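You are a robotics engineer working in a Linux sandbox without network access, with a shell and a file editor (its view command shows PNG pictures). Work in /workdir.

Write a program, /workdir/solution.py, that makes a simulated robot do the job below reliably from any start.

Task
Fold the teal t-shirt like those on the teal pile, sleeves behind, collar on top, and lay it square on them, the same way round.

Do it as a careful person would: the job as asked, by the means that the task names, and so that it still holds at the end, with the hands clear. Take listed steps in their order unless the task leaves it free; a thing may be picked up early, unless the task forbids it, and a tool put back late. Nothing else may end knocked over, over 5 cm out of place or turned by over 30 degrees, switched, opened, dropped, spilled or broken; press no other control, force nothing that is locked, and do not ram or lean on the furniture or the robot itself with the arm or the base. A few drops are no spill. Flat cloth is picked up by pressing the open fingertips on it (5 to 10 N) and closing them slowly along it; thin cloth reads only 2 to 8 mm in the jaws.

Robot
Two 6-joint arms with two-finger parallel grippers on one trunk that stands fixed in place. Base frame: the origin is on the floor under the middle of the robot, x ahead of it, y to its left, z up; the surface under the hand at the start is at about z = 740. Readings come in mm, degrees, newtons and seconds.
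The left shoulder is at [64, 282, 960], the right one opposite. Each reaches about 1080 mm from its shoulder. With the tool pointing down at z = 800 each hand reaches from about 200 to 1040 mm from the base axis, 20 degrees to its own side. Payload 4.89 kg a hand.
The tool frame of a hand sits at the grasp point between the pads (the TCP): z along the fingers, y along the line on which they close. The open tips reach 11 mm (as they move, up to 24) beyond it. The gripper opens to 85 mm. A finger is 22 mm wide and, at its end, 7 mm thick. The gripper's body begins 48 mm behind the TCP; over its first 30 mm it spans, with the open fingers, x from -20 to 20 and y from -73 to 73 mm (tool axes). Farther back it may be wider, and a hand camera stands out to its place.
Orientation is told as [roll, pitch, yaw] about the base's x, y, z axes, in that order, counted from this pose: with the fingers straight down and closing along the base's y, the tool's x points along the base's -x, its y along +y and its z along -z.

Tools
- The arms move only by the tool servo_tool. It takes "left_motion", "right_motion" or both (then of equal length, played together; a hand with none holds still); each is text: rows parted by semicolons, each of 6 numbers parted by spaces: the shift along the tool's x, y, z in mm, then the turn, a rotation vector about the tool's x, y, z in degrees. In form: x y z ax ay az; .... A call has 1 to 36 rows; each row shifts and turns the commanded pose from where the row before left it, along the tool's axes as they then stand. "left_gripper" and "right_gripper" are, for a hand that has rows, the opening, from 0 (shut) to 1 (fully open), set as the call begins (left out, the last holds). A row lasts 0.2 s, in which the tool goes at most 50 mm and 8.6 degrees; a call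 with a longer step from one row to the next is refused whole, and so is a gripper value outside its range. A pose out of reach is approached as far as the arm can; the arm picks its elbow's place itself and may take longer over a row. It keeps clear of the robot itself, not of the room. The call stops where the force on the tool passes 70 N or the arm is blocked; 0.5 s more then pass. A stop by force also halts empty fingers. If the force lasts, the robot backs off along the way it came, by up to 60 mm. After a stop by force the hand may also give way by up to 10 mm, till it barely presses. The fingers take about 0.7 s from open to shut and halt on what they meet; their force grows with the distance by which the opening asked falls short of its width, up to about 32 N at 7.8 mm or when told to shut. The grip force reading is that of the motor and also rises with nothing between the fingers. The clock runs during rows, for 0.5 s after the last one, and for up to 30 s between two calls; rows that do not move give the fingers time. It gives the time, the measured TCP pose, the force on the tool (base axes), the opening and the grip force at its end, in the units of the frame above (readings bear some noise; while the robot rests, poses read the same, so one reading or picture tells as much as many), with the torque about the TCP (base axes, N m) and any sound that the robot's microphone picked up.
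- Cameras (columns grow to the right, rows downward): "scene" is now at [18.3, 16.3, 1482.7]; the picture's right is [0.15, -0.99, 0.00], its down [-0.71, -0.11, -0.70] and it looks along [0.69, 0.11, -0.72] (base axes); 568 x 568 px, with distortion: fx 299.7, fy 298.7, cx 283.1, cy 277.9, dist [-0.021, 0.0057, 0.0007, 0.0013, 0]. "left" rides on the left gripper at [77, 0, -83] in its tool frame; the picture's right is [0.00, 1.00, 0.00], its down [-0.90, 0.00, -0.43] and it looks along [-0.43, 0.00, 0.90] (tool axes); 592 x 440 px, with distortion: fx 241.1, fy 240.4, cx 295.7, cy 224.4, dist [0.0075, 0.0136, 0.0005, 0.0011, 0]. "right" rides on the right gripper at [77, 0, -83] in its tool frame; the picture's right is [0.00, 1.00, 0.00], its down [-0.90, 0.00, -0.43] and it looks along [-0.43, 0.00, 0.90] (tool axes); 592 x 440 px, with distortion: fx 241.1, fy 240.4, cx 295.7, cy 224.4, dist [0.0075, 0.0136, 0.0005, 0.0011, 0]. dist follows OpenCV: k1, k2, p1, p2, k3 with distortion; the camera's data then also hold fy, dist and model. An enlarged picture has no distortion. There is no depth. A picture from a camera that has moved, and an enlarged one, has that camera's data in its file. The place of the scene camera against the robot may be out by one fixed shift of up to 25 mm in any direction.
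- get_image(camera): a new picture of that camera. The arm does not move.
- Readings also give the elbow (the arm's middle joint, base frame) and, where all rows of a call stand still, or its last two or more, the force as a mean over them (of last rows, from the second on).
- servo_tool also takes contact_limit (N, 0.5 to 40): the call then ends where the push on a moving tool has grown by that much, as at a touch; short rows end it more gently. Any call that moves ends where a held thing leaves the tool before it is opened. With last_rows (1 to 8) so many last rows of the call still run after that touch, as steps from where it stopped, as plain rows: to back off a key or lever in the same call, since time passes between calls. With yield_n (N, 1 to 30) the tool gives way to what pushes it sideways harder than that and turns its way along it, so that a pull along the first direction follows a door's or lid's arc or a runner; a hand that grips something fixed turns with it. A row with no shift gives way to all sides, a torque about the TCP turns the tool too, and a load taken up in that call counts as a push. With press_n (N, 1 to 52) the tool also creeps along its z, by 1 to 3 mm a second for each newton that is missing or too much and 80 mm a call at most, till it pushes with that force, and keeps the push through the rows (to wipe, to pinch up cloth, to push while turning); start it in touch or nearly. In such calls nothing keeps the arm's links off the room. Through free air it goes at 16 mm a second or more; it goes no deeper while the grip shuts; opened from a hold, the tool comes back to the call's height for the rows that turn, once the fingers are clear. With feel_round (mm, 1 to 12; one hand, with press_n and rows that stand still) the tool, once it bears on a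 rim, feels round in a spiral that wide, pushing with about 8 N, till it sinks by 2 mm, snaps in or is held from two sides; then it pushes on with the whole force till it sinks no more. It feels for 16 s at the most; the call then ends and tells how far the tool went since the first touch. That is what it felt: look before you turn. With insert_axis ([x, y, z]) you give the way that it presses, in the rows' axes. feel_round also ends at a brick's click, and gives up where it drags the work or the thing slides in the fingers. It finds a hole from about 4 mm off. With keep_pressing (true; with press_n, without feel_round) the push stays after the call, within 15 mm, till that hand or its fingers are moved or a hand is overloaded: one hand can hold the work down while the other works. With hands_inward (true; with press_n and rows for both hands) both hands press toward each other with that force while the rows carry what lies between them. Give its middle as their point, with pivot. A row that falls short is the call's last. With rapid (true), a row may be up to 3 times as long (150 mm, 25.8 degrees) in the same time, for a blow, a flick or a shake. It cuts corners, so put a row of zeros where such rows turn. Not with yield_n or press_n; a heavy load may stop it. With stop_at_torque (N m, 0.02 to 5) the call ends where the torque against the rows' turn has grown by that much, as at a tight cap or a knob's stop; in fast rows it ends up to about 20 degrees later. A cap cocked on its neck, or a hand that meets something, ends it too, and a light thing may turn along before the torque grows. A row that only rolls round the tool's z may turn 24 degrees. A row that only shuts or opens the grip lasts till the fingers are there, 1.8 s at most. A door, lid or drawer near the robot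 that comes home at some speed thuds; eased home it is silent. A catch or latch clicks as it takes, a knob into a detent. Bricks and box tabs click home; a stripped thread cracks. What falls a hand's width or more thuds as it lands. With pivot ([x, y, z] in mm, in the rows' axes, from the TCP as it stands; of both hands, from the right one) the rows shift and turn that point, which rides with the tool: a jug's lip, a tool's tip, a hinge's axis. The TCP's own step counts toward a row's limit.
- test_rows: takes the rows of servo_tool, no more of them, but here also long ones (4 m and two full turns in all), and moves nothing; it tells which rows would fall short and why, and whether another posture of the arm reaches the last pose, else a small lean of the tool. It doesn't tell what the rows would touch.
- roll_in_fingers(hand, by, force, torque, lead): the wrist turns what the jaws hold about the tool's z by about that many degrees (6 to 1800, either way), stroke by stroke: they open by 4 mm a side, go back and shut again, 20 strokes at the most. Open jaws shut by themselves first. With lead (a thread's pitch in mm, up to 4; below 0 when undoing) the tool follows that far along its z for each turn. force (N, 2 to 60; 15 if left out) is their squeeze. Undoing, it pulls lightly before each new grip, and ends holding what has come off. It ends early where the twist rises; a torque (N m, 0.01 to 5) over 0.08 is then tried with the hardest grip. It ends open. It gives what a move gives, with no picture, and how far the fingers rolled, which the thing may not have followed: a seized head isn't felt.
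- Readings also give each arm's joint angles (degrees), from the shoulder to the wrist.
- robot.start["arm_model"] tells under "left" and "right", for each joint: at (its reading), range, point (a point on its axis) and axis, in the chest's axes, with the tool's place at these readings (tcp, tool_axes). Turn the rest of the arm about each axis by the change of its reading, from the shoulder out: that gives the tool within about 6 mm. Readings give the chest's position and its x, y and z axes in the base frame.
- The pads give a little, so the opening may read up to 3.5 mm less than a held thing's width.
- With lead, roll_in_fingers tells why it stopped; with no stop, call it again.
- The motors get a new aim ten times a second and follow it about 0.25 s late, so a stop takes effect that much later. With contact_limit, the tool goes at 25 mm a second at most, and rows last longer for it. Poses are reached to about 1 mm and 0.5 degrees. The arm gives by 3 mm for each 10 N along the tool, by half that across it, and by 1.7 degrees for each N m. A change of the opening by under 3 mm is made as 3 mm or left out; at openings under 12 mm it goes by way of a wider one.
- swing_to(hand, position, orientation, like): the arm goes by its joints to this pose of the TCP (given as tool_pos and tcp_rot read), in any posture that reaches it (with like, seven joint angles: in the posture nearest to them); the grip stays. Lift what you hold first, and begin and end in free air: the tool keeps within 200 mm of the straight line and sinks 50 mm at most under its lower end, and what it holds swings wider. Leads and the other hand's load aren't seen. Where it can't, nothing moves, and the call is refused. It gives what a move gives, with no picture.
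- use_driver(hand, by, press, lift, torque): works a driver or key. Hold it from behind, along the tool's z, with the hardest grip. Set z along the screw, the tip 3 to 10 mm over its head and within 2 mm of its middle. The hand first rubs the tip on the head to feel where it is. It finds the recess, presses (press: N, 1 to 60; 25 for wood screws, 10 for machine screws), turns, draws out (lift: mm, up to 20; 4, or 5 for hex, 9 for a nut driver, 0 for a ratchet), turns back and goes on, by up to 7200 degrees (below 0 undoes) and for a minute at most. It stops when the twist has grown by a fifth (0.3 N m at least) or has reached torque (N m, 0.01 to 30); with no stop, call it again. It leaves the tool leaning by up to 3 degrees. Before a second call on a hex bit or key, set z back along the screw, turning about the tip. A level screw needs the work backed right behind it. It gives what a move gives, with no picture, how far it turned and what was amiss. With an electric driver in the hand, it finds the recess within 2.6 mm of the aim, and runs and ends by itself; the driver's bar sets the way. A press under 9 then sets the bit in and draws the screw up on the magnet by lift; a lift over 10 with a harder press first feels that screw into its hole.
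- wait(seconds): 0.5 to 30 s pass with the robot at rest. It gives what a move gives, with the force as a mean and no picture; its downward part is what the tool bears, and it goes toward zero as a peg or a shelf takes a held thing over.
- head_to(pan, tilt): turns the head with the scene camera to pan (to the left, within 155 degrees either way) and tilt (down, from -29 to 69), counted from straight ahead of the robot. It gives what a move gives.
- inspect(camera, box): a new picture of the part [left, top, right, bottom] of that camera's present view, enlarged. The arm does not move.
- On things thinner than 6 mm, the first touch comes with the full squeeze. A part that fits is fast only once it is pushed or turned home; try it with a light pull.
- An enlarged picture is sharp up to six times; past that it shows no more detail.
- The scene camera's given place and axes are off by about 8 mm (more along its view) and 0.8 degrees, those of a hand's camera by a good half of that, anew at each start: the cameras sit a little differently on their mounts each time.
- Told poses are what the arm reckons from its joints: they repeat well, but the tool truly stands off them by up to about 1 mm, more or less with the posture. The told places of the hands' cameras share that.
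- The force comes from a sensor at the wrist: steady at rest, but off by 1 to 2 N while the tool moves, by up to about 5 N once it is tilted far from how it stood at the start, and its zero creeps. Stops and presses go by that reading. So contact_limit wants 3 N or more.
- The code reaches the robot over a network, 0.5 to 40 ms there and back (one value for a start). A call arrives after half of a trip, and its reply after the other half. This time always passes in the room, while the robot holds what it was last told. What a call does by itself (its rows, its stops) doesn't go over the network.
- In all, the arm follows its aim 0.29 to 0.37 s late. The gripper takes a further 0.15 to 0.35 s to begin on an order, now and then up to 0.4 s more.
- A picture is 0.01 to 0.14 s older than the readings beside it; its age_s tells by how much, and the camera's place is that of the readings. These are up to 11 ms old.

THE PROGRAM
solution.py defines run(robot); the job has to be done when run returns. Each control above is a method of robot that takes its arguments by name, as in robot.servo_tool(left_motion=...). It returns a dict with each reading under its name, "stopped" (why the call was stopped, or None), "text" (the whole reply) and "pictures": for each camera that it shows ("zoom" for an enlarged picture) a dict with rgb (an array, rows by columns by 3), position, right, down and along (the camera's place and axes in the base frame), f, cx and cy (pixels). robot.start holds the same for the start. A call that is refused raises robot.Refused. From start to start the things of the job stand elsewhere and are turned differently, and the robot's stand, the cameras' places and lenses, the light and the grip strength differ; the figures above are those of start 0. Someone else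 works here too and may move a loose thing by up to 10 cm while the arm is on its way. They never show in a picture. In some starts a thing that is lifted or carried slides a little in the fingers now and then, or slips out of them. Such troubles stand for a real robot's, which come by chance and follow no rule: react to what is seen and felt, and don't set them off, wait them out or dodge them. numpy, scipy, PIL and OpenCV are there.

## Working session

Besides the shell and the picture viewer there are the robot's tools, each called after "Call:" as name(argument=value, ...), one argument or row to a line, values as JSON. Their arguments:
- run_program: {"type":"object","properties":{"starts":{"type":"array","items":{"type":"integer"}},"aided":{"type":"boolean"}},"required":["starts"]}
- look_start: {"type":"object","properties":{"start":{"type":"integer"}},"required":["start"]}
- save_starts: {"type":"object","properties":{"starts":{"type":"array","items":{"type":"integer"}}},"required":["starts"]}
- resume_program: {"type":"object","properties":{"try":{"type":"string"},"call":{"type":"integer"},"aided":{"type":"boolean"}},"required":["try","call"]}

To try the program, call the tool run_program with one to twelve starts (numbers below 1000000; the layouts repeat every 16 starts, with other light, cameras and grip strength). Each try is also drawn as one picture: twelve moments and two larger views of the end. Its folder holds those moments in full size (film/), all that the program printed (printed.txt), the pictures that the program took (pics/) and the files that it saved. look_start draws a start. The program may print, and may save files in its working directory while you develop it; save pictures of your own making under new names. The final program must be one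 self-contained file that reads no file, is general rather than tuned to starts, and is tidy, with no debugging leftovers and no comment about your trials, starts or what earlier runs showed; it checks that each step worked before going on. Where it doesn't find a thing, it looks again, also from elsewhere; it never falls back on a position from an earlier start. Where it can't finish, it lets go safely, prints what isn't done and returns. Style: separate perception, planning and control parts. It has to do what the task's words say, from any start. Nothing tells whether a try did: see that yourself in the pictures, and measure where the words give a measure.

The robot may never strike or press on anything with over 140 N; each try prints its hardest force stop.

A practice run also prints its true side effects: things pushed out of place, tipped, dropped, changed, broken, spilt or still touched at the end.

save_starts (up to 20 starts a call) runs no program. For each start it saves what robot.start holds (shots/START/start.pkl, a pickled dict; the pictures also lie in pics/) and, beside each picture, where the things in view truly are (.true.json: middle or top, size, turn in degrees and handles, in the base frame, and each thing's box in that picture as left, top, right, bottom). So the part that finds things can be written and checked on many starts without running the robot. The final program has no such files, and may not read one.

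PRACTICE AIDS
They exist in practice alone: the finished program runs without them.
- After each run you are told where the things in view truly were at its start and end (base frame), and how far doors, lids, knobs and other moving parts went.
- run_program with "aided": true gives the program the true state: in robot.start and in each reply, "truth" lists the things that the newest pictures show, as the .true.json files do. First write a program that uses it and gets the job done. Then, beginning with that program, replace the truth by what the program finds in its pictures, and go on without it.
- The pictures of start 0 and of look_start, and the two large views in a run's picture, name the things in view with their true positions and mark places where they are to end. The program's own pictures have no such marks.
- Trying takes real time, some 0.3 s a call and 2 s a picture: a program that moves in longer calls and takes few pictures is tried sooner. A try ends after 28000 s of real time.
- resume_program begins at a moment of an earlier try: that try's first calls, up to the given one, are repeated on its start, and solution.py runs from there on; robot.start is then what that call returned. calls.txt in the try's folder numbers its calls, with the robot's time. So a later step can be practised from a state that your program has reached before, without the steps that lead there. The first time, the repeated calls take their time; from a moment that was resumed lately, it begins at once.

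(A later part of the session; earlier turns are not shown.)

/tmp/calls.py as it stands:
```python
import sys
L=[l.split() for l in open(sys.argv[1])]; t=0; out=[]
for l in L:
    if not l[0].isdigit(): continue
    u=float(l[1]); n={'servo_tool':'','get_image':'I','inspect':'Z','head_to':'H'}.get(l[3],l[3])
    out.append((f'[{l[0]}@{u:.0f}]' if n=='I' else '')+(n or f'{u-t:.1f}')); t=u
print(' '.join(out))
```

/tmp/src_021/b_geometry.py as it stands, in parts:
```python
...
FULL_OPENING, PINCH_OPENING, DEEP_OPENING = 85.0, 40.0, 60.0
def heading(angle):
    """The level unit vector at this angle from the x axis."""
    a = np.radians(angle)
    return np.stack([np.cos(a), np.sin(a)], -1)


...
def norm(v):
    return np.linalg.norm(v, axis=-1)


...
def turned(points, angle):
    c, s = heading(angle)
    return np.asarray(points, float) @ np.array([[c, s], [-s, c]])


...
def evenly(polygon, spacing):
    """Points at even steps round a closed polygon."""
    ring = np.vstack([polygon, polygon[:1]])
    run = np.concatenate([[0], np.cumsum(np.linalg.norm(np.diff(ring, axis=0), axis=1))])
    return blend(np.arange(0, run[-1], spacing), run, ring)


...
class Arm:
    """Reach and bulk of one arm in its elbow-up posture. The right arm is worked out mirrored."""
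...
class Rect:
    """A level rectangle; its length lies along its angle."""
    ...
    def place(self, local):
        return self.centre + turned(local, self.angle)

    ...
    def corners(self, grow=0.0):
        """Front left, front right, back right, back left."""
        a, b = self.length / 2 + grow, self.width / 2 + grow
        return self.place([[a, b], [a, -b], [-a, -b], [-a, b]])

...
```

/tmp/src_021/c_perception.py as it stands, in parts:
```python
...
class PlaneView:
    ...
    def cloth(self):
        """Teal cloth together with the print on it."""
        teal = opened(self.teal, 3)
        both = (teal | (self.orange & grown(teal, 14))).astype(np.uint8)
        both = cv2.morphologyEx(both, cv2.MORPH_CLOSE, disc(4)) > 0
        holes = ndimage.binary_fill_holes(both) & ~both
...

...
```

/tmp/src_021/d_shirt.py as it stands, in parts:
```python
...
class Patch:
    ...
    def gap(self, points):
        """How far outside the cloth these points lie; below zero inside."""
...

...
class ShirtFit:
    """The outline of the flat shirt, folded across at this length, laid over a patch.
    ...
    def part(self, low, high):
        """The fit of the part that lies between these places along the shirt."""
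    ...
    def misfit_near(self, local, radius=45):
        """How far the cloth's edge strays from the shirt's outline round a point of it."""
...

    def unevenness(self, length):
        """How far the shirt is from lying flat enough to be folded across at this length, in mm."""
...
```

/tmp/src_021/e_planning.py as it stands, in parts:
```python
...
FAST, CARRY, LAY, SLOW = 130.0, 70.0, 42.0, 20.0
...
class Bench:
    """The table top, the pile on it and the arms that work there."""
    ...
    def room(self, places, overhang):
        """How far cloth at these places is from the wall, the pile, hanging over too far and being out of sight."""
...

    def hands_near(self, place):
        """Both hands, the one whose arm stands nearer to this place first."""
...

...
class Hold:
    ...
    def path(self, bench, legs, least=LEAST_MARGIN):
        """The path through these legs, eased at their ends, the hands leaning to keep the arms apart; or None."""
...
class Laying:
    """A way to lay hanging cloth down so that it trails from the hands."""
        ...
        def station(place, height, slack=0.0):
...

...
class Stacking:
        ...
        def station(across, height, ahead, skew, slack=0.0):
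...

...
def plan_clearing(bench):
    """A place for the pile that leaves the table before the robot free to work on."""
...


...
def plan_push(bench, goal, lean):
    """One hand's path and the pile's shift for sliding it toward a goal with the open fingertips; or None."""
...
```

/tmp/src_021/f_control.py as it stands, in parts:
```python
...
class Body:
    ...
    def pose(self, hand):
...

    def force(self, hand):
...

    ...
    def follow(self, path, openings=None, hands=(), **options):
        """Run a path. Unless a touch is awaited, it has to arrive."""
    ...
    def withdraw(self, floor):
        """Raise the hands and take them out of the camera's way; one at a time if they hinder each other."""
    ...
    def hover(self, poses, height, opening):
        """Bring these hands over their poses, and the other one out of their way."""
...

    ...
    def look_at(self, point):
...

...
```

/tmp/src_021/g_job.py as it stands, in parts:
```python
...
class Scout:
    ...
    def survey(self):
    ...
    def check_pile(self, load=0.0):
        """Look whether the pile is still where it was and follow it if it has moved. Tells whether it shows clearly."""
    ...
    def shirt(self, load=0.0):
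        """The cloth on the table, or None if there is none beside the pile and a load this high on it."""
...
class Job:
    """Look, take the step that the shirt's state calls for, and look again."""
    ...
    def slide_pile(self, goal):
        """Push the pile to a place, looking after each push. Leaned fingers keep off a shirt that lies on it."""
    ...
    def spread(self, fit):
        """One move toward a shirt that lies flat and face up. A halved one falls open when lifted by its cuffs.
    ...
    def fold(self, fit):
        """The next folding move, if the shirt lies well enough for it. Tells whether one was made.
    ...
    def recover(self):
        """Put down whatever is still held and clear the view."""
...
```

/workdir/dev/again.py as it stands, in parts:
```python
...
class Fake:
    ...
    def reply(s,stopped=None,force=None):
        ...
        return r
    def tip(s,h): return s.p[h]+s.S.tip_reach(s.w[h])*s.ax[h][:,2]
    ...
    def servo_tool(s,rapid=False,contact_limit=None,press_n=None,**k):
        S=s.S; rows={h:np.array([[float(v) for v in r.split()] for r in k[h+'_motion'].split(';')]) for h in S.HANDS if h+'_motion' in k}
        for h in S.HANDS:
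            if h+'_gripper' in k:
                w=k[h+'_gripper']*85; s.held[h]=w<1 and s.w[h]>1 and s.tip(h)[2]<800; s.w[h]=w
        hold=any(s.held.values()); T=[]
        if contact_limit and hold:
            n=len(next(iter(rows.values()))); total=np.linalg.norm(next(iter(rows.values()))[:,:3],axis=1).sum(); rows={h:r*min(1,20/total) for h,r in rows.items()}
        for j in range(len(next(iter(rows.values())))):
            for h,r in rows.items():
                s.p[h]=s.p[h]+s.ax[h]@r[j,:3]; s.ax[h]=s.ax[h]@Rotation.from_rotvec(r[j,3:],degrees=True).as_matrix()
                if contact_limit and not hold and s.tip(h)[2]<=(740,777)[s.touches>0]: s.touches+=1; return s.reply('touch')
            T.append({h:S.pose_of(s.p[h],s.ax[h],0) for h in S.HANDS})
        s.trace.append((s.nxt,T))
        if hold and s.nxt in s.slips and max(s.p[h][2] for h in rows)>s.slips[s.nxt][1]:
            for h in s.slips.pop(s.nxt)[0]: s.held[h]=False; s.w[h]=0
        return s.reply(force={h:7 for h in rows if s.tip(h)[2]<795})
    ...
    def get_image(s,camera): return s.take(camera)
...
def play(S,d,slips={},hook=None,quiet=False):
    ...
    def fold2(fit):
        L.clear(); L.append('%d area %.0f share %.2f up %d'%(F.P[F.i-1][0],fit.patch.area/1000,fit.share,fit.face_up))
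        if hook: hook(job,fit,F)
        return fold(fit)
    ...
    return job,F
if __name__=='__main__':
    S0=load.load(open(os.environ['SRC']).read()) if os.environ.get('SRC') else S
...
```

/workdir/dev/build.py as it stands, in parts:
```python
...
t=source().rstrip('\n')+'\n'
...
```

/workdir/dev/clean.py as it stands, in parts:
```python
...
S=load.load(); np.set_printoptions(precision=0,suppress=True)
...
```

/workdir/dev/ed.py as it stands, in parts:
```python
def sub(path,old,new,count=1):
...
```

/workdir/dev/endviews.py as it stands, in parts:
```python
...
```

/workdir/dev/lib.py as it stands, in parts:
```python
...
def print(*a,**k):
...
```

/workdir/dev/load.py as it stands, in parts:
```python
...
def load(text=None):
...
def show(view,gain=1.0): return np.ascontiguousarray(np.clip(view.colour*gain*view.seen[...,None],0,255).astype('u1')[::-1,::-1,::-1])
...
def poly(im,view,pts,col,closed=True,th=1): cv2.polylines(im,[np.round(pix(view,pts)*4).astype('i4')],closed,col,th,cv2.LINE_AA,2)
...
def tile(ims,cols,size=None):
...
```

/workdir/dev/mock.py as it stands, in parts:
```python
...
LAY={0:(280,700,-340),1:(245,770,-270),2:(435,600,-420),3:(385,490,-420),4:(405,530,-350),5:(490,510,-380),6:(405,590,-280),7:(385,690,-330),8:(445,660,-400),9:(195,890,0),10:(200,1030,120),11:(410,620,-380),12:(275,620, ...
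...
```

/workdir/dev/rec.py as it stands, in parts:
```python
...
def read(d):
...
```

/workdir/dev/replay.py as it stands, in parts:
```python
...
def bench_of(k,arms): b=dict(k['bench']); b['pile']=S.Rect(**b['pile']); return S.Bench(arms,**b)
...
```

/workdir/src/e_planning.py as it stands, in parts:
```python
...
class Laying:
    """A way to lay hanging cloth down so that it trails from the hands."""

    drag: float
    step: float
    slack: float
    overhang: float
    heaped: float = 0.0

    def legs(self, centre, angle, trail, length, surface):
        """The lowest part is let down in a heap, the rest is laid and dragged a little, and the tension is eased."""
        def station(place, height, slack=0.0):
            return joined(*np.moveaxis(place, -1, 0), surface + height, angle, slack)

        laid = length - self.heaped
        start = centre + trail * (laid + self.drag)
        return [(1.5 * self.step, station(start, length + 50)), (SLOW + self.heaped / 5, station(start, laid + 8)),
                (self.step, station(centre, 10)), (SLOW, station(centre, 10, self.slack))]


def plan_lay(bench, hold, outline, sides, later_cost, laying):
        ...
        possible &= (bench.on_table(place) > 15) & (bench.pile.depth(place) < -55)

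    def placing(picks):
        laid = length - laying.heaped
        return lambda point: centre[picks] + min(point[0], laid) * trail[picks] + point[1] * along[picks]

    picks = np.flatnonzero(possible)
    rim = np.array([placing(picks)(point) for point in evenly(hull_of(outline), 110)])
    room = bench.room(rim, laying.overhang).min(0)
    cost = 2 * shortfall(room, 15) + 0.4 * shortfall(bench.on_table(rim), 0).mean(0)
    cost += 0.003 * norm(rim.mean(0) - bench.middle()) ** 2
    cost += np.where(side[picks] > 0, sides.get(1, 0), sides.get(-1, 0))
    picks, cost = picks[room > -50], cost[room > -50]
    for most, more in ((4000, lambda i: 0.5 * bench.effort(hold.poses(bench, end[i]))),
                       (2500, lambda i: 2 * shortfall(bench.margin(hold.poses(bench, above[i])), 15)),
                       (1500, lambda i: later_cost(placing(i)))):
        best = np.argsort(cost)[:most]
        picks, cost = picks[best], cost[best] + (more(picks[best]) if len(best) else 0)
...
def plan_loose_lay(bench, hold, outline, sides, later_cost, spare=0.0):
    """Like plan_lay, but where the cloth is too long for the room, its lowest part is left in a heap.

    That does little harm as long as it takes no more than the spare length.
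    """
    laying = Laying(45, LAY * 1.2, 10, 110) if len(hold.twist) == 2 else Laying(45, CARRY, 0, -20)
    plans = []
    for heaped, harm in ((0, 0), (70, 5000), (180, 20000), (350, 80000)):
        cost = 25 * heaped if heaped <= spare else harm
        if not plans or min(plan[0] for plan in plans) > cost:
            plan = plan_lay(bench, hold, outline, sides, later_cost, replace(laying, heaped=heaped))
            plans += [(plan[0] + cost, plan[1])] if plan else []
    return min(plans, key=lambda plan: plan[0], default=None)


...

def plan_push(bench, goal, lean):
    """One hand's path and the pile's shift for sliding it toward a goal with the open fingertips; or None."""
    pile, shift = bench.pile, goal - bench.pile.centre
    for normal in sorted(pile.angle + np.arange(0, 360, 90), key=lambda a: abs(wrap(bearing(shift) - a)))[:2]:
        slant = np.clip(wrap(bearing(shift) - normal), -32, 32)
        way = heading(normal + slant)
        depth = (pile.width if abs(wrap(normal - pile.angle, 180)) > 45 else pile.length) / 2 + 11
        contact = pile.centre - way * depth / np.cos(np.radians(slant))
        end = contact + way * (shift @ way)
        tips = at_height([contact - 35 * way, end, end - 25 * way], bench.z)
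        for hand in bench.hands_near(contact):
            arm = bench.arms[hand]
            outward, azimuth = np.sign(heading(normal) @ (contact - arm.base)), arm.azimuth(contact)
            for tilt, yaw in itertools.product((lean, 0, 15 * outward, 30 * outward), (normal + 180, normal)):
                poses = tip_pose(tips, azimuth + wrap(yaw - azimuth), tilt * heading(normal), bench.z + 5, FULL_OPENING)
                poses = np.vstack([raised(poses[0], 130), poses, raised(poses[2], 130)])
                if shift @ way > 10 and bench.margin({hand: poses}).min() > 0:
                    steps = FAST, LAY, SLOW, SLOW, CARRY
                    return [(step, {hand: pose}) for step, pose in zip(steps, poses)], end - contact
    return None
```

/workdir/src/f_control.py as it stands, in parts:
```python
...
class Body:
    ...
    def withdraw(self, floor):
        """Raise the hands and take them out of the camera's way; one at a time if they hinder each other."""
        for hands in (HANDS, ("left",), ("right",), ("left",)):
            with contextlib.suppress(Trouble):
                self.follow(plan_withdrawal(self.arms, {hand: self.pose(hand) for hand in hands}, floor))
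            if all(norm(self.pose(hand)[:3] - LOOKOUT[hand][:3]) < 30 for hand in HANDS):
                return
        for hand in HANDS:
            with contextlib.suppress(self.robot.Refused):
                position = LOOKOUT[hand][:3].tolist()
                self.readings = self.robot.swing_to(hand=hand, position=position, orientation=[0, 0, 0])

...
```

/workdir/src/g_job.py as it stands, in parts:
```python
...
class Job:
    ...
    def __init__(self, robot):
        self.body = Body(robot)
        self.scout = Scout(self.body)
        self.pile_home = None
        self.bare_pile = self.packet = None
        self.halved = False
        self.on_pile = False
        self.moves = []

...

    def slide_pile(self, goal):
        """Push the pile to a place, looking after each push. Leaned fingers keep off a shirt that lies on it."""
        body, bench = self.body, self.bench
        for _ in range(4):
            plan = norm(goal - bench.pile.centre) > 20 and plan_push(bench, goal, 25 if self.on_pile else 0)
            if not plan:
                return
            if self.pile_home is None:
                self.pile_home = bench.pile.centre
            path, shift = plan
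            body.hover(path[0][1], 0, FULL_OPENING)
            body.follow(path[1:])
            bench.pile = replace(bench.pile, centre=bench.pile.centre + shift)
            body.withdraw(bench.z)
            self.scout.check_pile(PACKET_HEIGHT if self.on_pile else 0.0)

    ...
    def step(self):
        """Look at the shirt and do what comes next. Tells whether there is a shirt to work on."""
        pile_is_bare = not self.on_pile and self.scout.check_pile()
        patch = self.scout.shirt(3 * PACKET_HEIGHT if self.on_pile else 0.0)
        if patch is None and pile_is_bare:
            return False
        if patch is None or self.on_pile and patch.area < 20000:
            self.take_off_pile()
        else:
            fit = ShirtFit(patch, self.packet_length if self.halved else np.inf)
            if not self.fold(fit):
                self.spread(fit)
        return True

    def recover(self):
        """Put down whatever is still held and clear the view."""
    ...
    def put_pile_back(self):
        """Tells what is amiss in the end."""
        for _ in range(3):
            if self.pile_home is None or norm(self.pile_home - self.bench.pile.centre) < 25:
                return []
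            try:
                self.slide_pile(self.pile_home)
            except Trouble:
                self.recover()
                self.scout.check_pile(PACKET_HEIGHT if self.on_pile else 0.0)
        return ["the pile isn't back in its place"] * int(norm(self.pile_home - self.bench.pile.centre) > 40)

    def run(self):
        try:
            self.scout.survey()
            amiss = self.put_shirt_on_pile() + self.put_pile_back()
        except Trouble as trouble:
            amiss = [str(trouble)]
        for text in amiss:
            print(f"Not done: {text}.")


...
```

View /tmp/o.png

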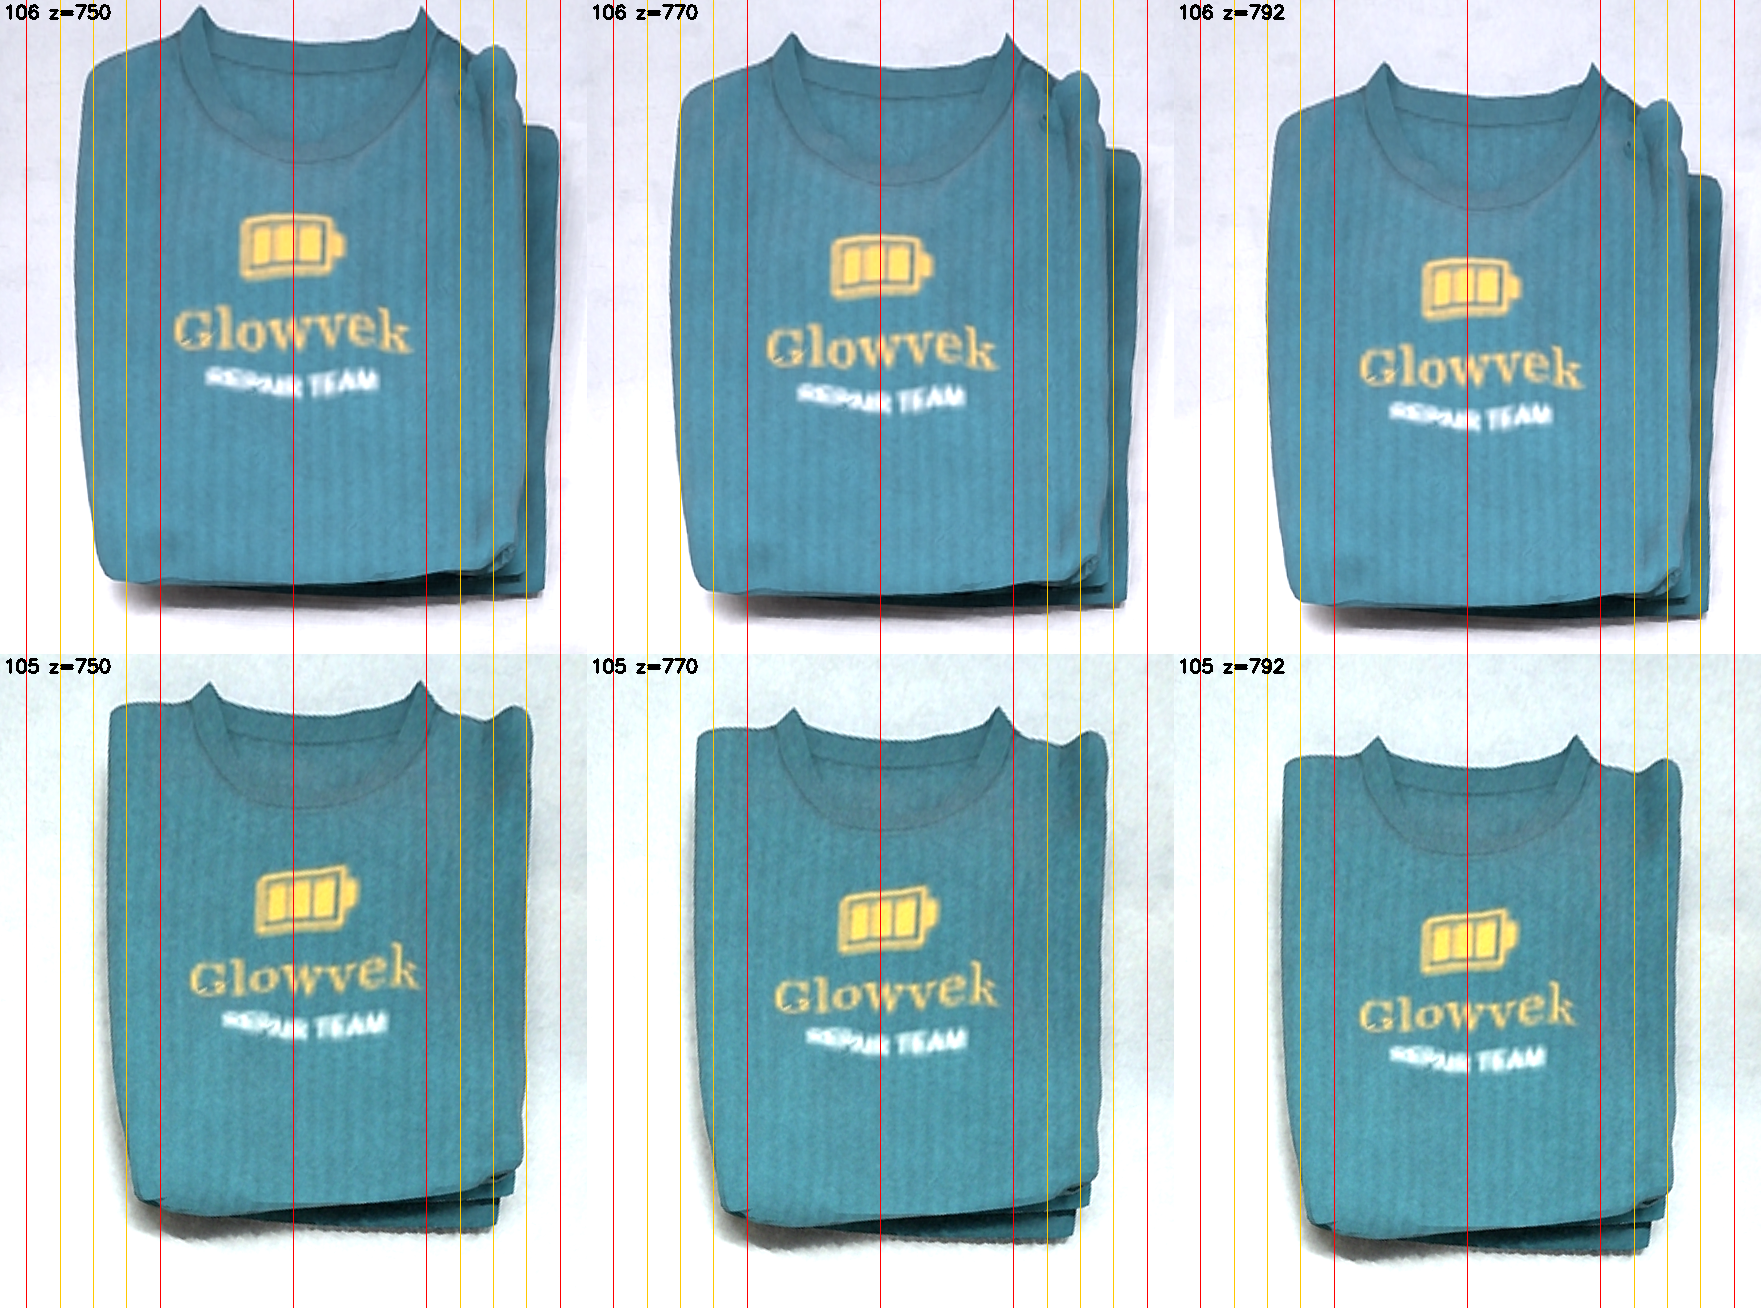

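```bash
cd /workdir && cat > /tmp/z.py <<'EOF'
import sys,pickle; sys.path.insert(0,'/workdir/dev')
from clean import *
import mock
def bench(no,c,a):
    st=pickle.load(open(f'/workdir/shots/{no}/start.pkl','rb')); ch=np.array(st['chest position']); arms={h:S.Arm(h,st['arm_model'][h],ch) for h in S.HANDS}
    near,left,pl=mock.LAY[no%16]
    return S.Bench(arms,np.array([near,left-1500.]),np.array([near+750.,left]),740,S.Rect(np.array(c,float),a,362,277),777)
for no,c,a,g in ((106,(424,-214),-6.5,(428,-34)),(106,(428,-60),-6.5,(428,-34)),(105,(480,-290),5,(480,-151)),(107,(640,-330),10,(652,-544)),(109,(690,-300),-2,(688,-567))):
    b=bench(no,c,a); r=S.plan_push(b,np.array(g,float),25)
    print(no,[(list(p)[0],list(p.values())[0]) for _,p in r[0]][1:3],r[1])
EOF
python3 /tmp/z.py; python3 /tmp/calls.py runs/021_start105/calls.txt | tail -c 200;  python3 /tmp/calls.py runs/021_start106/calls.txt | head -c 400
```

```text
106 [('right', array([ 419., -404.,  760.,  -97.,    3.,   25.])), ('right', array([ 424., -189.,  760.,  -97.,    3.,   25.]))] [  4. 180.]
106 [('right', array([ 427., -250.,  760.,  -97.,    3.,   25.])), ('right', array([ 427., -189.,  760.,  -97.,    3.,   25.]))] [ 0. 26.]
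105 [('right', array([ 480., -480.,  760.,  -85.,   -2.,   25.])), ('right', array([ 480., -306.,  760.,  -85.,   -2.,   25.]))] [  0. 139.]
107 [('right', array([ 629., -140.,  760.,  100.,    4.,  -25.])), ('right', array([ 643., -389.,  760.,  100.,    4.,  -25.]))] [  12. -214.]
109 [('right', array([ 692., -111.,  760.,   88.,   -1.,  -25.])), ('right', array([ 689., -413.,  760.,   88.,   -1.,  -25.]))] [  -2. -267.]
 1.4 1.4 5.6 1.3 1.8 6.1 1.4 2.2 H [178@319]I Z H [181@321]I Z 2.8 0.8 [185@325]I Z 2.6 2.1 1.6 1.4 3.1 1.2 1.4 7.9 4.8 1.2 2.4 1.6 2.1 1.4 1.3 2.2 2.5 0.8 [205@366]I Z 2.7 1.7 4.2 2.3 H [212@379]I Z
2.3 H [3@4]I 2.8 2.4 H [7@10]I Z Z 1.2 3.0 2.5 1.9 1.5 H [16@21]I Z Z 2.6 1.7 1.5 H [23@28]I Z Z 2.2 H [28@32]I Z Z 1.8 1.5 4.0 1.9 H [36@43]I Z H [39@44]I 1.8 4.5 2.2 H [44@54]I Z [46@55]I Z H [49@57]I Z H 1.6 1.8 1.5 5.6 4.1 1.1 [58@74]I 6.5 1.5 2.2 H [63@86]I Z H [66@88]I Z H 1.7 1.5 1.5 5.7 4.3 3.0 [75@108]I 6.1 1.5 3.1 H [80@120]I Z H [83@122]I Z H 2.8 1.7 1.5 5.7 3.5 2.3 [92@141]I 7.2 1.5 3.
```

View /workdir/runs/021_start106/film.png

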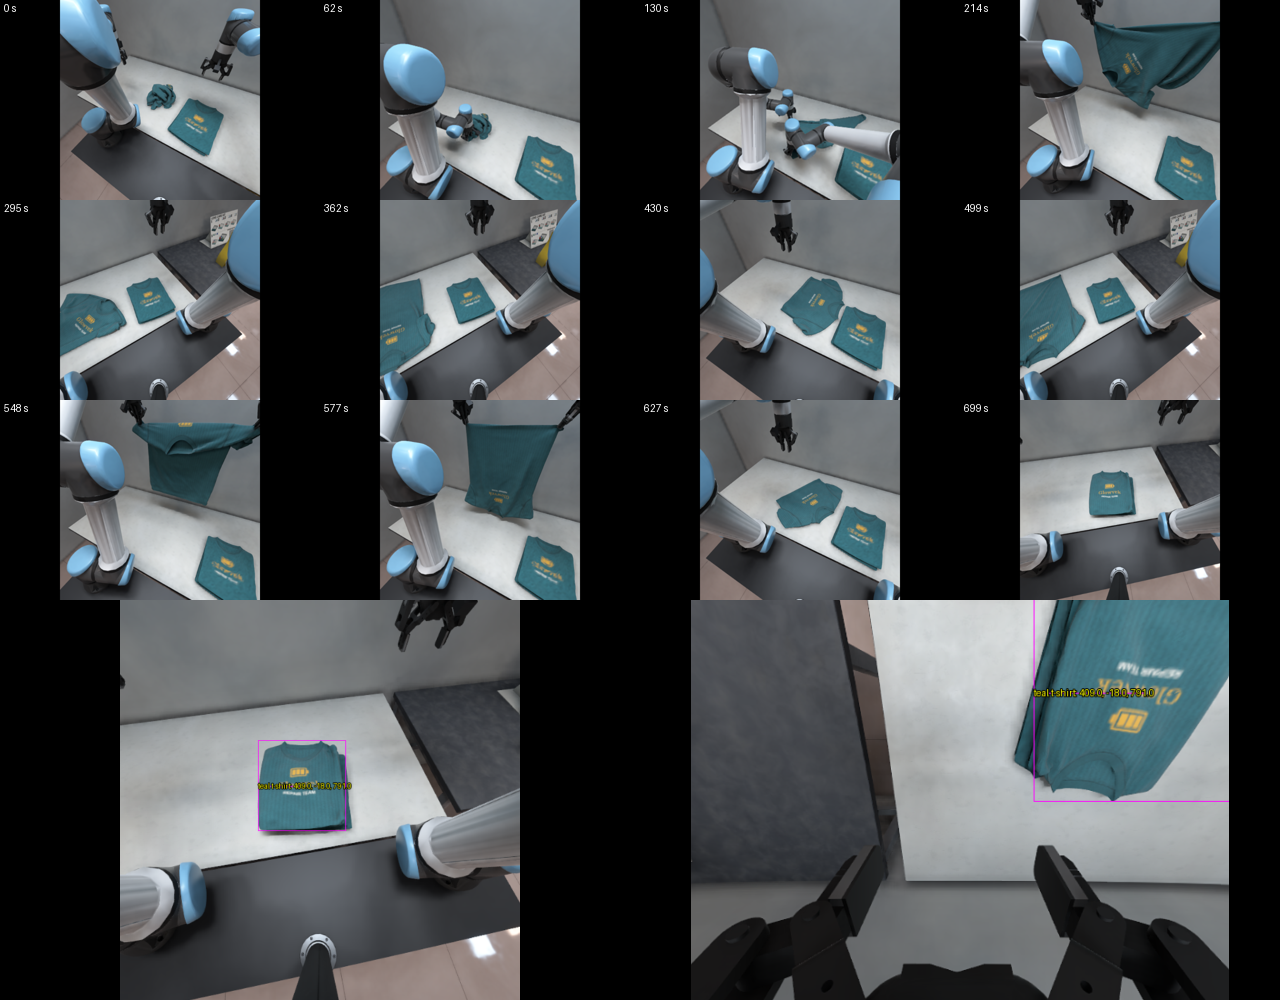

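```bash
cd /workdir && cat dev/build.py && python3 - <<'EOF'
import sys; sys.path.insert(0,'/workdir/dev')
from replay import *
zs=[]
for d in sorted(glob.glob('/workdir/runs/020_*')+glob.glob('/workdir/runs/019_*')):
    R=rec.read(d); F=[k for n,k,r in R if n=='note:take']
    if F:
        b=bench_of(F[0],None); zs.append((round(float(b.z),1),round(float(b.pile_top),1)))
print(zs)
for n,k,r in R:
    if isinstance(r,dict) and r.get('truth'): print(r['truth'][-1]); break
EOF
python3 -c "
import json; print([t for t in json.load(open('/workdir/shots/103/pics/000_scene.true.json'))['things'] if 'folded' in t['name']])"
```

```text
import sys; sys.path.insert(0,'/workdir/dev')
from load import source
t=source().rstrip('\n')+'\n'
if len(sys.argv)>1: t+='\n'+open(sys.argv[1]).read()
open('/workdir/solution.py','w').write(t); compile(t,'s','exec'); print(len(t.splitlines()),'lines')
[{'name': 'folded teal t-shirt', 'centre': [721.0, -487.0, 769.0], 'size': [286.0, 372.0, 20.0], 'yaw': -92.0, 'tilt': 0, 'foot_top_z': [760.0, 779.0], 'box': [335, 184, 435, 252]}, {'name': 'folded teal t-shirt', 'centre': [726.0, -486.0, 749.0], 'size': [286.0, 372.0, 20.0], 'yaw': -94.0, 'tilt': 0, 'foot_top_z': [736.0, 762.0], 'box': [334, 194, 430, 256]}]Traceback (most recent call last):
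  File "<stdin>", line 7, in <module>
  File "/workdir/dev/replay.py", line 5, in bench_of
    def bench_of(k,arms): b=dict(k['bench']); b['pile']=S.Rect(**b['pile']); return S.Bench(arms,**b)
                                 ~^^^^^^^^^
KeyError: 'bench'
```

```bash
cd /workdir && cat > /tmp/e_push.py <<'EOF'

def run(robot):
    import inspect as _i
    job = Job(robot); job.scout.survey(); body, bench = job.body, job.bench
    key = int(abs(robot.start["left_tool_pos"][0] * 10 + robot.start["right_tool_pos"][2] * 10))
    variants = [(25, 5), (25, 1.5), (15, 2), (20, 1), (12, 3), (15, 0.5)]
    real_tip_pose = tip_pose
    def slabs():
        body.look_at([*bench.pile.centre, bench.z])
        t = sorted((t for t in robot.get_image(camera="scene")["truth"] if "folded" in t["name"]), key=lambda t: t["centre"][2])
        if len(t) < 2: return "?"
        d = turned(np.subtract(t[1]["centre"][:2], t[0]["centre"][:2]), -bench.pile.angle)
        return "(%.0f %.0f %.0fdeg y%.0f)" % (*d, t[1]["yaw"] - t[0]["yaw"], t[0]["centre"][1])
    def push(shift, lean, floor):
        globals()["tip_pose"] = lambda tips, yaw, l, f, o=0.0: real_tip_pose(tips, yaw, l, bench.z + floor, o)
        plan = plan_push(bench, bench.pile.centre + shift * heading(bench.pile.angle + 90), lean)
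        globals()["tip_pose"] = real_tip_pose
        path, moved = plan
        hand = list(path[0][1])[0]
        try:
            body.hover(path[0][1], 0, FULL_OPENING); body.follow(path[1:3]); f = body.force(hand); p = body.pose(hand); body.follow(path[3:])
            note = "F %.0f %.0f %.0f lean %.0f" % (*f, norm(p[4:]))
        except Trouble as e: note = str(e)[:60]
        bench.pile = replace(bench.pile, centre=bench.pile.centre + moved)
        body.withdraw(bench.z); job.scout.check_pile()
        return note
    out = ["z %.1f top %.1f %s" % (bench.z, bench.pile_top, slabs())]
    for i in range(3):
        lean, floor = variants[(key + 2 * i + i // 2) % 6] if i else variants[key % 6]
        a = push(-130, lean, floor); s = slabs(); push(130, 0, 5)
        out.append("%s,%s: %s %s | back %s" % (lean, floor, s, a, slabs()))
    print("\n".join(out))
EOF
python3 dev/build.py /tmp/e_push.py
```

```text
2027 lines
```

Call:
run_program(
  starts=[3,7,8,11,12,14,15,19],
  aided=true,
)

```text
start 3: the program ran to its end; ended at 119 s after 89 calls; force stops 0; side effects: none; picture: runs/023_start3/film.png
truly, at the start (base frame, mm): teal t-shirt middle [625.0, -256.0, 781.0], its own corners (two of the hem, then the upper outer ends) [[491.0, -208.0, 742.0], [626.0, -237.0, 741.0], [537.0, -330.0, 743.0], [559.0, -175.0, 741.0]], the middle of its top edge [765.0, -270.0, 749.0], 13% lying open; folded teal t-shirt middle [710.0, -571.0, 769.0], turned -91.0 degrees; folded teal t-shirt middle [715.0, -569.0, 749.0], turned -94.0 degrees
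truly, at the end (base frame, mm): teal t-shirt middle [625.0, -259.0, 780.0], its own corners (two of the hem, then the upper outer ends) [[491.0, -208.0, 742.0], [626.0, -238.0, 742.0], [537.0, -330.0, 742.0], [559.0, -175.0, 741.0]], the middle of its top edge [765.0, -270.0, 750.0], 13% lying open
z 740.5 top 778.6 ?
15,2: ? F -1 2 1 lean 15 | back ?
12,3: ? F -1 0 -0 lean 12 | back ?
25,1.5: ? F -1 1 -1 lean 25 | back ?

start 7: the program ran to its end; ended at 106 s after 89 calls; force stops 0; side effects: none; picture: runs/023_start7/film.png
truly, at the start (base frame, mm): teal t-shirt middle [690.0, 13.0, 781.0], its own corners (two of the hem, then the upper outer ends) [[550.0, 43.0, 742.0], [688.0, 31.0, 741.0], [612.0, -72.0, 743.0], [613.0, 84.0, 741.0]], the middle of its top edge [830.0, 18.0, 749.0], 13% lying open; folded teal t-shirt middle [721.0, -487.0, 769.0], turned -92.0 degrees; folded teal t-shirt middle [726.0, -486.0, 749.0], turned -94.0 degrees
truly, at the end (base frame, mm): teal t-shirt middle [690.0, 13.0, 781.0], its own corners (two of the hem, then the upper outer ends) [[550.0, 43.0, 742.0], [688.0, 31.0, 741.0], [612.0, -72.0, 743.0], [613.0, 84.0, 741.0]], the middle of its top edge [830.0, 18.0, 749.0], 13% lying open
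z 740.7 top 778.8 ?
25,1.5: ? F -0 2 1 lean 25 | back ?
20,1: ? F 0 2 1 lean 20 | back ?
25,5: ? stopped in row 4 (right hand): the held thing left the tool; | back ?

start 8: the program ran to its end; ended at 118 s after 89 calls; force stops 0; side effects: none; picture: runs/023_start8/film.png
truly, at the start (base frame, mm): teal t-shirt middle [669.0, 1.0, 781.0], its own corners (two of the hem, then the upper outer ends) [[528.0, 26.0, 742.0], [667.0, 19.0, 741.0], [594.0, -87.0, 743.0], [590.0, 70.0, 741.0]], the middle of its top edge [809.0, 10.0, 749.0], 13% lying open; folded teal t-shirt middle [712.0, -553.0, 769.0], turned -85.0 degrees; folded teal t-shirt middle [716.0, -545.0, 749.0], turned -88.0 degrees
truly, at the end (base frame, mm): teal t-shirt middle [669.0, 1.0, 781.0], its own corners (two of the hem, then the upper outer ends) [[528.0, 26.0, 742.0], [667.0, 19.0, 741.0], [594.0, -87.0, 743.0], [590.0, 70.0, 741.0]], the middle of its top edge [809.0, 10.0, 749.0], 13% lying open
z 739.3 top 778.2 ?
25,5: ? stopped in row 4 (right hand): the held thing left the tool; | back ?
15,2: ? F 0 2 -0 lean 15 | back ?
15,0.5: ? F -0 3 1 lean 15 | back ?

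start 11: the program ran to its end; ended at 112 s after 89 calls; force stops 0; side effects: none; picture: runs/023_start11/film.png
truly, at the start (base frame, mm): teal t-shirt middle [700.0, -1.0, 781.0], its own corners (two of the hem, then the upper outer ends) [[560.0, 29.0, 742.0], [698.0, 18.0, 741.0], [622.0, -86.0, 743.0], [623.0, 71.0, 741.0]], the middle of its top edge [841.0, 4.0, 749.0], 13% lying open; folded teal t-shirt middle [653.0, -544.0, 769.0], turned -78.0 degrees; folded teal t-shirt middle [654.0, -534.0, 749.0], turned -81.0 degrees
truly, at the end (base frame, mm): teal t-shirt middle [700.0, -1.0, 781.0], its own corners (two of the hem, then the upper outer ends) [[560.0, 29.0, 742.0], [698.0, 18.0, 741.0], [622.0, -86.0, 743.0], [623.0, 71.0, 741.0]], the middle of its top edge [841.0, 4.0, 749.0], 13% lying open
z 739.9 top 778.0 ?
15,2: ? F 0 2 0 lean 15 | back ?
12,3: ? F -0 2 1 lean 12 | back ?
25,1.5: ? F 1 2 1 lean 25 | back ?

start 12: the program ran to its end; ended at 111 s after 92 calls; force stops 0; side effects: none; picture: runs/023_start12/film.png
truly, at the start (base frame, mm): teal t-shirt middle [610.0, -29.0, 781.0], its own corners (two of the hem, then the upper outer ends) [[473.0, 13.0, 742.0], [609.0, -10.0, 741.0], [525.0, -107.0, 743.0], [539.0, 49.0, 741.0]], the middle of its top edge [750.0, -36.0, 749.0], 13% lying open; folded teal t-shirt middle [576.0, -541.0, 769.0], turned -106.0 degrees; folded teal t-shirt middle [580.0, -532.0, 749.0], turned -108.0 degrees
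truly, at the end (base frame, mm): teal t-shirt middle [610.0, -29.0, 781.0], its own corners (two of the hem, then the upper outer ends) [[473.0, 13.0, 742.0], [609.0, -10.0, 741.0], [525.0, -107.0, 743.0], [539.0, 49.0, 741.0]], the middle of its top edge [750.0, -36.0, 749.0], 13% lying open
z 740.4 top 779.0 ?
20,1: ? F 2 2 2 lean 20 | back ?
15,0.5: ? F 1 2 3 lean 15 | back ?
15,2: ? F 0 2 0 lean 15 | back ?

start 14: the program ran to its end; ended at 114 s after 89 calls; force stops 0; side effects: none; picture: runs/023_start14/film.png
truly, at the start (base frame, mm): teal t-shirt middle [541.0, 169.0, 781.0], its own corners (two of the hem, then the upper outer ends) [[415.0, 236.0, 742.0], [544.0, 187.0, 741.0], [443.0, 108.0, 743.0], [486.0, 259.0, 741.0]], the middle of its top edge [678.0, 136.0, 749.0], 13% lying open; folded teal t-shirt middle [470.0, -336.0, 769.0], turned -84.0 degrees; folded teal t-shirt middle [473.0, -326.0, 749.0], turned -86.0 degrees
truly, at the end (base frame, mm): teal t-shirt middle [541.0, 169.0, 781.0], its own corners (two of the hem, then the upper outer ends) [[415.0, 236.0, 742.0], [544.0, 187.0, 741.0], [443.0, 108.0, 743.0], [486.0, 259.0, 741.0]], the middle of its top edge [678.0, 136.0, 749.0], 13% lying open; folded teal t-shirt middle [471.0, -305.0, 769.0], turned -83.0 degrees; folded teal t-shirt middle [475.0, -298.0, 749.0], turned -84.0 degrees
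z 739.3 top 777.2 (-4 -10 2deg y-326)
25,5: (-8 -21 3deg y-436) stopped in row 4 (right hand): the held thing left the tool; | back (-5 -6 1deg y-312)
15,2: (-4 -4 1deg y-441) F -1 2 0 lean 15 | back (-5 -6 1deg y-304)
15,0.5: (-4 -4 1deg y-435) F -1 2 1 lean 15 | back (-5 -7 1deg y-298)

start 15: the program ran to its end; ended at 118 s after 89 calls; force stops 0; side effects: none; picture: runs/023_start15/film.png
truly, at the start (base frame, mm): teal t-shirt middle [618.0, 24.0, 781.0], its own corners (two of the hem, then the upper outer ends) [[484.0, 74.0, 742.0], [619.0, 43.0, 741.0], [529.0, -49.0, 743.0], [552.0, 106.0, 741.0]], the middle of its top edge [758.0, 9.0, 749.0], 13% lying open; folded teal t-shirt middle [617.0, -415.0, 769.0], turned -69.0 degrees; folded teal t-shirt middle [616.0, -414.0, 749.0], turned -72.0 degrees
truly, at the end (base frame, mm): teal t-shirt middle [618.0, 24.0, 781.0], its own corners (two of the hem, then the upper outer ends) [[484.0, 74.0, 742.0], [619.0, 43.0, 741.0], [529.0, -49.0, 743.0], [552.0, 106.0, 741.0]], the middle of its top edge [758.0, 9.0, 749.0], 13% lying open; folded teal t-shirt middle [611.0, -406.0, 769.0], turned -69.0 degrees; folded teal t-shirt middle [613.0, -414.0, 749.0], turned -69.0 degrees
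z 740.0 top 778.8 (1 -1 3deg y-414)
25,1.5: ? F -2 1 1 lean 25 | back (2 9 2deg y-420)
20,1: ? F -1 1 0 lean 20 | back (4 9 2deg y-421)
25,5: ? stopped in row 3 (right hand): the held thing left the tool; | back (1 8 0deg y-414)

start 19: the program ran to its end; ended at 125 s after 96 calls; force stops 0; side effects: none; picture: runs/023_start19/film.png
truly, at the start (base frame, mm): teal t-shirt middle [625.0, -256.0, 781.0], its own corners (two of the hem, then the upper outer ends) [[491.0, -208.0, 742.0], [626.0, -237.0, 741.0], [537.0, -330.0, 743.0], [559.0, -175.0, 741.0]], the middle of its top edge [765.0, -270.0, 749.0], 13% lying open; folded teal t-shirt middle [710.0, -571.0, 769.0], turned -91.0 degrees; folded teal t-shirt middle [715.0, -569.0, 749.0], turned -94.0 degrees
truly, at the end (base frame, mm): teal t-shirt middle [625.0, -258.0, 780.0], its own corners (two of the hem, then the upper outer ends) [[491.0, -208.0, 742.0], [626.0, -238.0, 741.0], [537.0, -330.0, 742.0], [559.0, -175.0, 741.0]], the middle of its top edge [765.0, -270.0, 750.0], 13% lying open
z 739.0 top 777.8 ?
15,2: ? F -0 2 0 lean 15 | back ?
12,3: ? F 1 2 -0 lean 12 | back ?
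25,1.5: ? F -0 1 0 lean 25 | back ?
```

```bash
cd /workdir && python3 dev/build.py && cmp solution.py /tmp/solution_021.py && echo same && cat dev/ed.py
```

```text
1994 lines
same
def sub(path,old,new,count=1):
    s=open(path).read(); assert old in s,(path,old[:70]); open(path,'w').write(s.replace(old,new,count))
def between(path,a,b,new):
    s=open(path).read(); i=s.index(a); j=s.index(b,i) if b else len(s); open(path,'w').write(s[:i]+new+s[j:])
A,G,C,D,E,F,J=('/workdir/src/'+n+'.py' for n in 'a_head b_geometry c_perception d_shirt e_planning f_control g_job'.split())
```

```bash
cd /workdir && python3 - <<'EOF'
import sys; sys.path.insert(0,'dev')
from ed import *
sub('/workdir/dev/again.py',"s.touches+=1; return s.reply('touch')","s.p[h][2]+=(740,778.4)[s.touches>0]-s.tip(h)[2]; s.touches+=1; return s.reply('touch')")
# push
sub(E,'''def plan_push(bench, goal, lean):
    """One hand's path and the pile's shift for sliding it toward a goal with the open fingertips; or None."""
''','''def plan_push(bench, goal, lean, cloth=None):
    """One hand's path and the pile's shift for sliding it toward a goal; None if it can't or this cloth is in the way.

    The open fingertips skim the table, so that they meet the lowest shirt and don't wedge in above it.
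    """
''')
sub(E,'''        for hand in bench.hands_near(contact):
''','''        fingers = tips[0, :2] + np.outer([-50, 0, 50], heading(normal + 90))
        if cloth is not None and cloth.gap(np.vstack([fingers, evenly(pile.corners(), 50) + shift])).min() < 22:
            return None
        for hand in bench.hands_near(contact):
''')
sub(E,"tilt * heading(normal), bench.z + 5, FULL_OPENING)","tilt * heading(normal), bench.z + 2, FULL_OPENING)")
sub(J,'''    def slide_pile(self, goal):
''','''    def slide_pile(self, goal, cloth=None):
''')
sub(J,"plan_push(bench, goal, 25 if self.on_pile else 0)","plan_push(bench, goal, 18 if self.on_pile else 0, cloth)")
# no laying over the pile
sub(E,'''    room = bench.room(rim, laying.overhang).min(0)
''','''    room = bench.room(np.vstack([rim, (rim[::3] + 2 * rim.mean(0)) / 3]), laying.overhang).min(0)
''')
# higher end of one-hand lays
sub(E,'''    overhang: float
    heaped: float = 0.0
''','''    overhang: float
    end_height: float = 10.0
    heaped: float = 0.0
''')
sub(E,"(self.step, station(centre, 10)), (SLOW, station(centre, 10, self.slack))]","(self.step, station(centre, self.end_height)), (SLOW, station(centre, self.end_height, self.slack))]")
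sub(E,"else Laying(45, CARRY, 0, -20)","else Laying(45, CARRY, 0, -20, 30)")
# parking
sub(J,"        self.pile_home = None\n","        self.pile_home = self.pile_aside = None\n")
sub(J,'''            if not self.fold(fit):
                self.spread(fit)
''','''            if not self.fold(fit):
                if pile_is_bare and "push" in self.moves:
                    self.slide_pile(self.pile_aside, patch)
                self.spread(fit)
''')
sub(J,'''        with contextlib.suppress(Trouble):
            self.slide_pile(plan_clearing(self.bench))
''','''        self.pile_aside = plan_clearing(self.bench)
        with contextlib.suppress(Trouble):
            self.slide_pile(self.pile_aside)
''')
sub(J,'''            except Trouble:
                self.recover()
''','''            except Trouble as trouble:
                print(f"Trying again: {trouble}.")
                self.recover()
''')
EOF
ls runs/021_start101/pics/*.png | sed 's/.*\///; s/.png//' | tr '\n' ' ' | sed 's/_scene/s/g; s/_zoom/z/g' | cut -c1-1500
cat > /tmp/z.py <<'EOF'
import sys; sys.path.insert(0,'/workdir/dev')
from again import *
def prepared(no):
    d='/workdir/runs/021_start%d'%no; F=Fake(S,d); job=S.Job(F); job.scout.survey(); return job,F
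def at(job,F,n):
    F.i=[p[0] for p in F.P].index(n)-1; return job.scout.shirt()
if __name__=='__main__':
    job,F=prepared(101); print(job.bench.low,job.bench.high,job.bench.pile); ims=[]; L=job.packet_length-6
    for n in (129,148,163,251,337,355,376,393):
        patch=at(job,F,n); fit=S.ShirtFit(patch); print(n,'area %.0f'%(patch.area/1000))
        im=load.show(patch.view,1.5)
        for f,col in zip((fit,fit.part(-np.inf,-290),fit.part(-440,np.inf)) if fit.logo is not None else (fit,),((0,0,255),(0,255,0),(255,0,0))):
            load.poly(im,patch.view,f.place(f.points),col)
            if f.logo is not None: print('   u %.0f share %.2f longer %.3f wider %.3f logo %.0f ends'%(f.unevenness(L),f.share,*f.params[3:5],S.norm(f.place(S.LOGO)-f.logo)),np.array([f.misfit_near([-L,s*235],55) for s in(1,-1)]))
        ims.append(im[60:-60,60:-60])
    cv2.imwrite('/tmp/o.png',load.tile(ims,4))
EOF
OMP_NUM_THREADS=1 python3 /tmp/z.py
```

```text
000_left 000_right 000s 003s 008s 009z 010z 018s 019z 020z 026s 027z 028z 031s 032z 033z 040s 041z 043s 045s 046z 048s 049z 057s 063s 064z 066s 067z 077s 083s 084z 086s 087z 098s 104s 105z 107s 108z 119s 125s 126z 128s 129z 138s 144s 145z 147s 148z 159s 160z 162s 163z 176s 177z 179s 180z 189s 194s 195z 197s 198z 207s 212s 213z 215s 216z 225s 230s 231z 233s 234z 242s 247s 248z 250s 251z 259s 264s 265z 267s 268z 276s 281s 282z 284s 285z 294s 299s 300z 302s 303z 311s 316s 317z 319s 320z 328s 333s 334z 336s 337z 346s 351s 352z 354s 355z 367s 372s 373z 375s 376z 384s 389s 390z 392s 393z 404s 405z 407s 408z 413s 414z 418s 419z 420s 421z 423s 424z 427_right 428z 456_right 457z 459s 461s 463s 471s 476s 477z 479s 480z 488s 493s 494z 496s 497z 505s 510s 511z 513s 514z 522s 527s 528z 530s 531z 539s 544s 545z 547s 548z 555s 560s 561z 563s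 564z 572s 577s 578z 580s 581z 589s 594s 595z 597s 598z 608s 609z 611s 612z 620s 625s 626z 628s 629z 638s 643s 644z 646s 647z 655s 660s 661z 663s 664z 672s 678s 679z 680z 682s 683z 691s 696s 697z 699s 700z 708s 713s 714z 716s 717z 726s 731s 732z 734s 735z 743s 748s 749z 751s 752z 760s 765s 766z 768s 769z 777s 782s 783z 785s 786z 794s 799s 800z 802s 803z 811s 816s 817z 819s 820z 828s 833s 834z 836s 837z 846s 854s 855z 859s 860z 
[  492. -1006.] [1220.  474.] Rect(centre=array([ 816., -521.]), angle=np.float64(-0.34484881821325075), length=np.float64(357.74569751084584), width=np.float64(277.7738148199469))
129 area 292
   u 23 share 0.82 longer 0.006 wider -0.090 logo 22 ends [7. 4.]
   u 23 share 0.97 longer -0.001 wider -0.090 logo 22 ends [7. 4.]
   u 23 share 0.77 longer -0.027 wider -0.090 logo 21 ends [10.  5.]
148 area 281
   u 21 share 0.80 longer -0.018 wider -0.080 logo 25 ends [5. 7.]
   u 19 share 0.95 longer 0.019 wider -0.072 logo 7 ends [12.  6.]
   u 23 share 0.67 longer -0.024 wider -0.090 logo 24 ends [5. 3.]
163 area 264
   u 30 share 0.64 longer -0.060 wider -0.048 logo 14 ends [13. 15.]
   u 30 share 0.94 longer -0.060 wider -0.040 logo 12 ends [ 8. 17.]
   u 29 share 0.58 longer 0.002 wider -0.060 logo 25 ends [13. 14.]
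251 area 314
337 area 307
   u 21 share 0.73 longer 0.021 wider -0.057 logo 19 ends [21.  3.]
   u 19 share 0.84 longer 0.036 wider -0.055 logo 21 ends [19.  3.]
   u 20 share 0.70 longer 0.013 wider -0.079 logo 19 ends [11.  3.]
355 area 278
   u 33 share 0.71 longer -0.009 wider -0.090 logo 41 ends [12.  1.]
   u 31 share 0.92 longer 0.004 wider -0.090 logo 39 ends [10.  3.]
   u 34 share 0.64 longer -0.009 wider -0.090 logo 43 ends [7. 5.]
376 area 295
   u 35 share 0.76 longer 0.011 wider -0.073 logo 44 ends [5. 3.]
   u 28 share 0.96 longer 0.047 wider -0.071 logo 35 ends [10.  3.]
   u 32 share 0.66 longer -0.003 wider -0.082 logo 40 ends [6. 3.]
393 area 292
   u 26 share 0.76 longer -0.004 wider -0.045 logo 32 ends [4. 5.]
   u 22 share 0.95 longer 0.038 wider -0.041 logo 28 ends [2. 8.]
   u 28 share 0.60 longer 0.013 wider -0.052 logo 28 ends [5. 3.]
```

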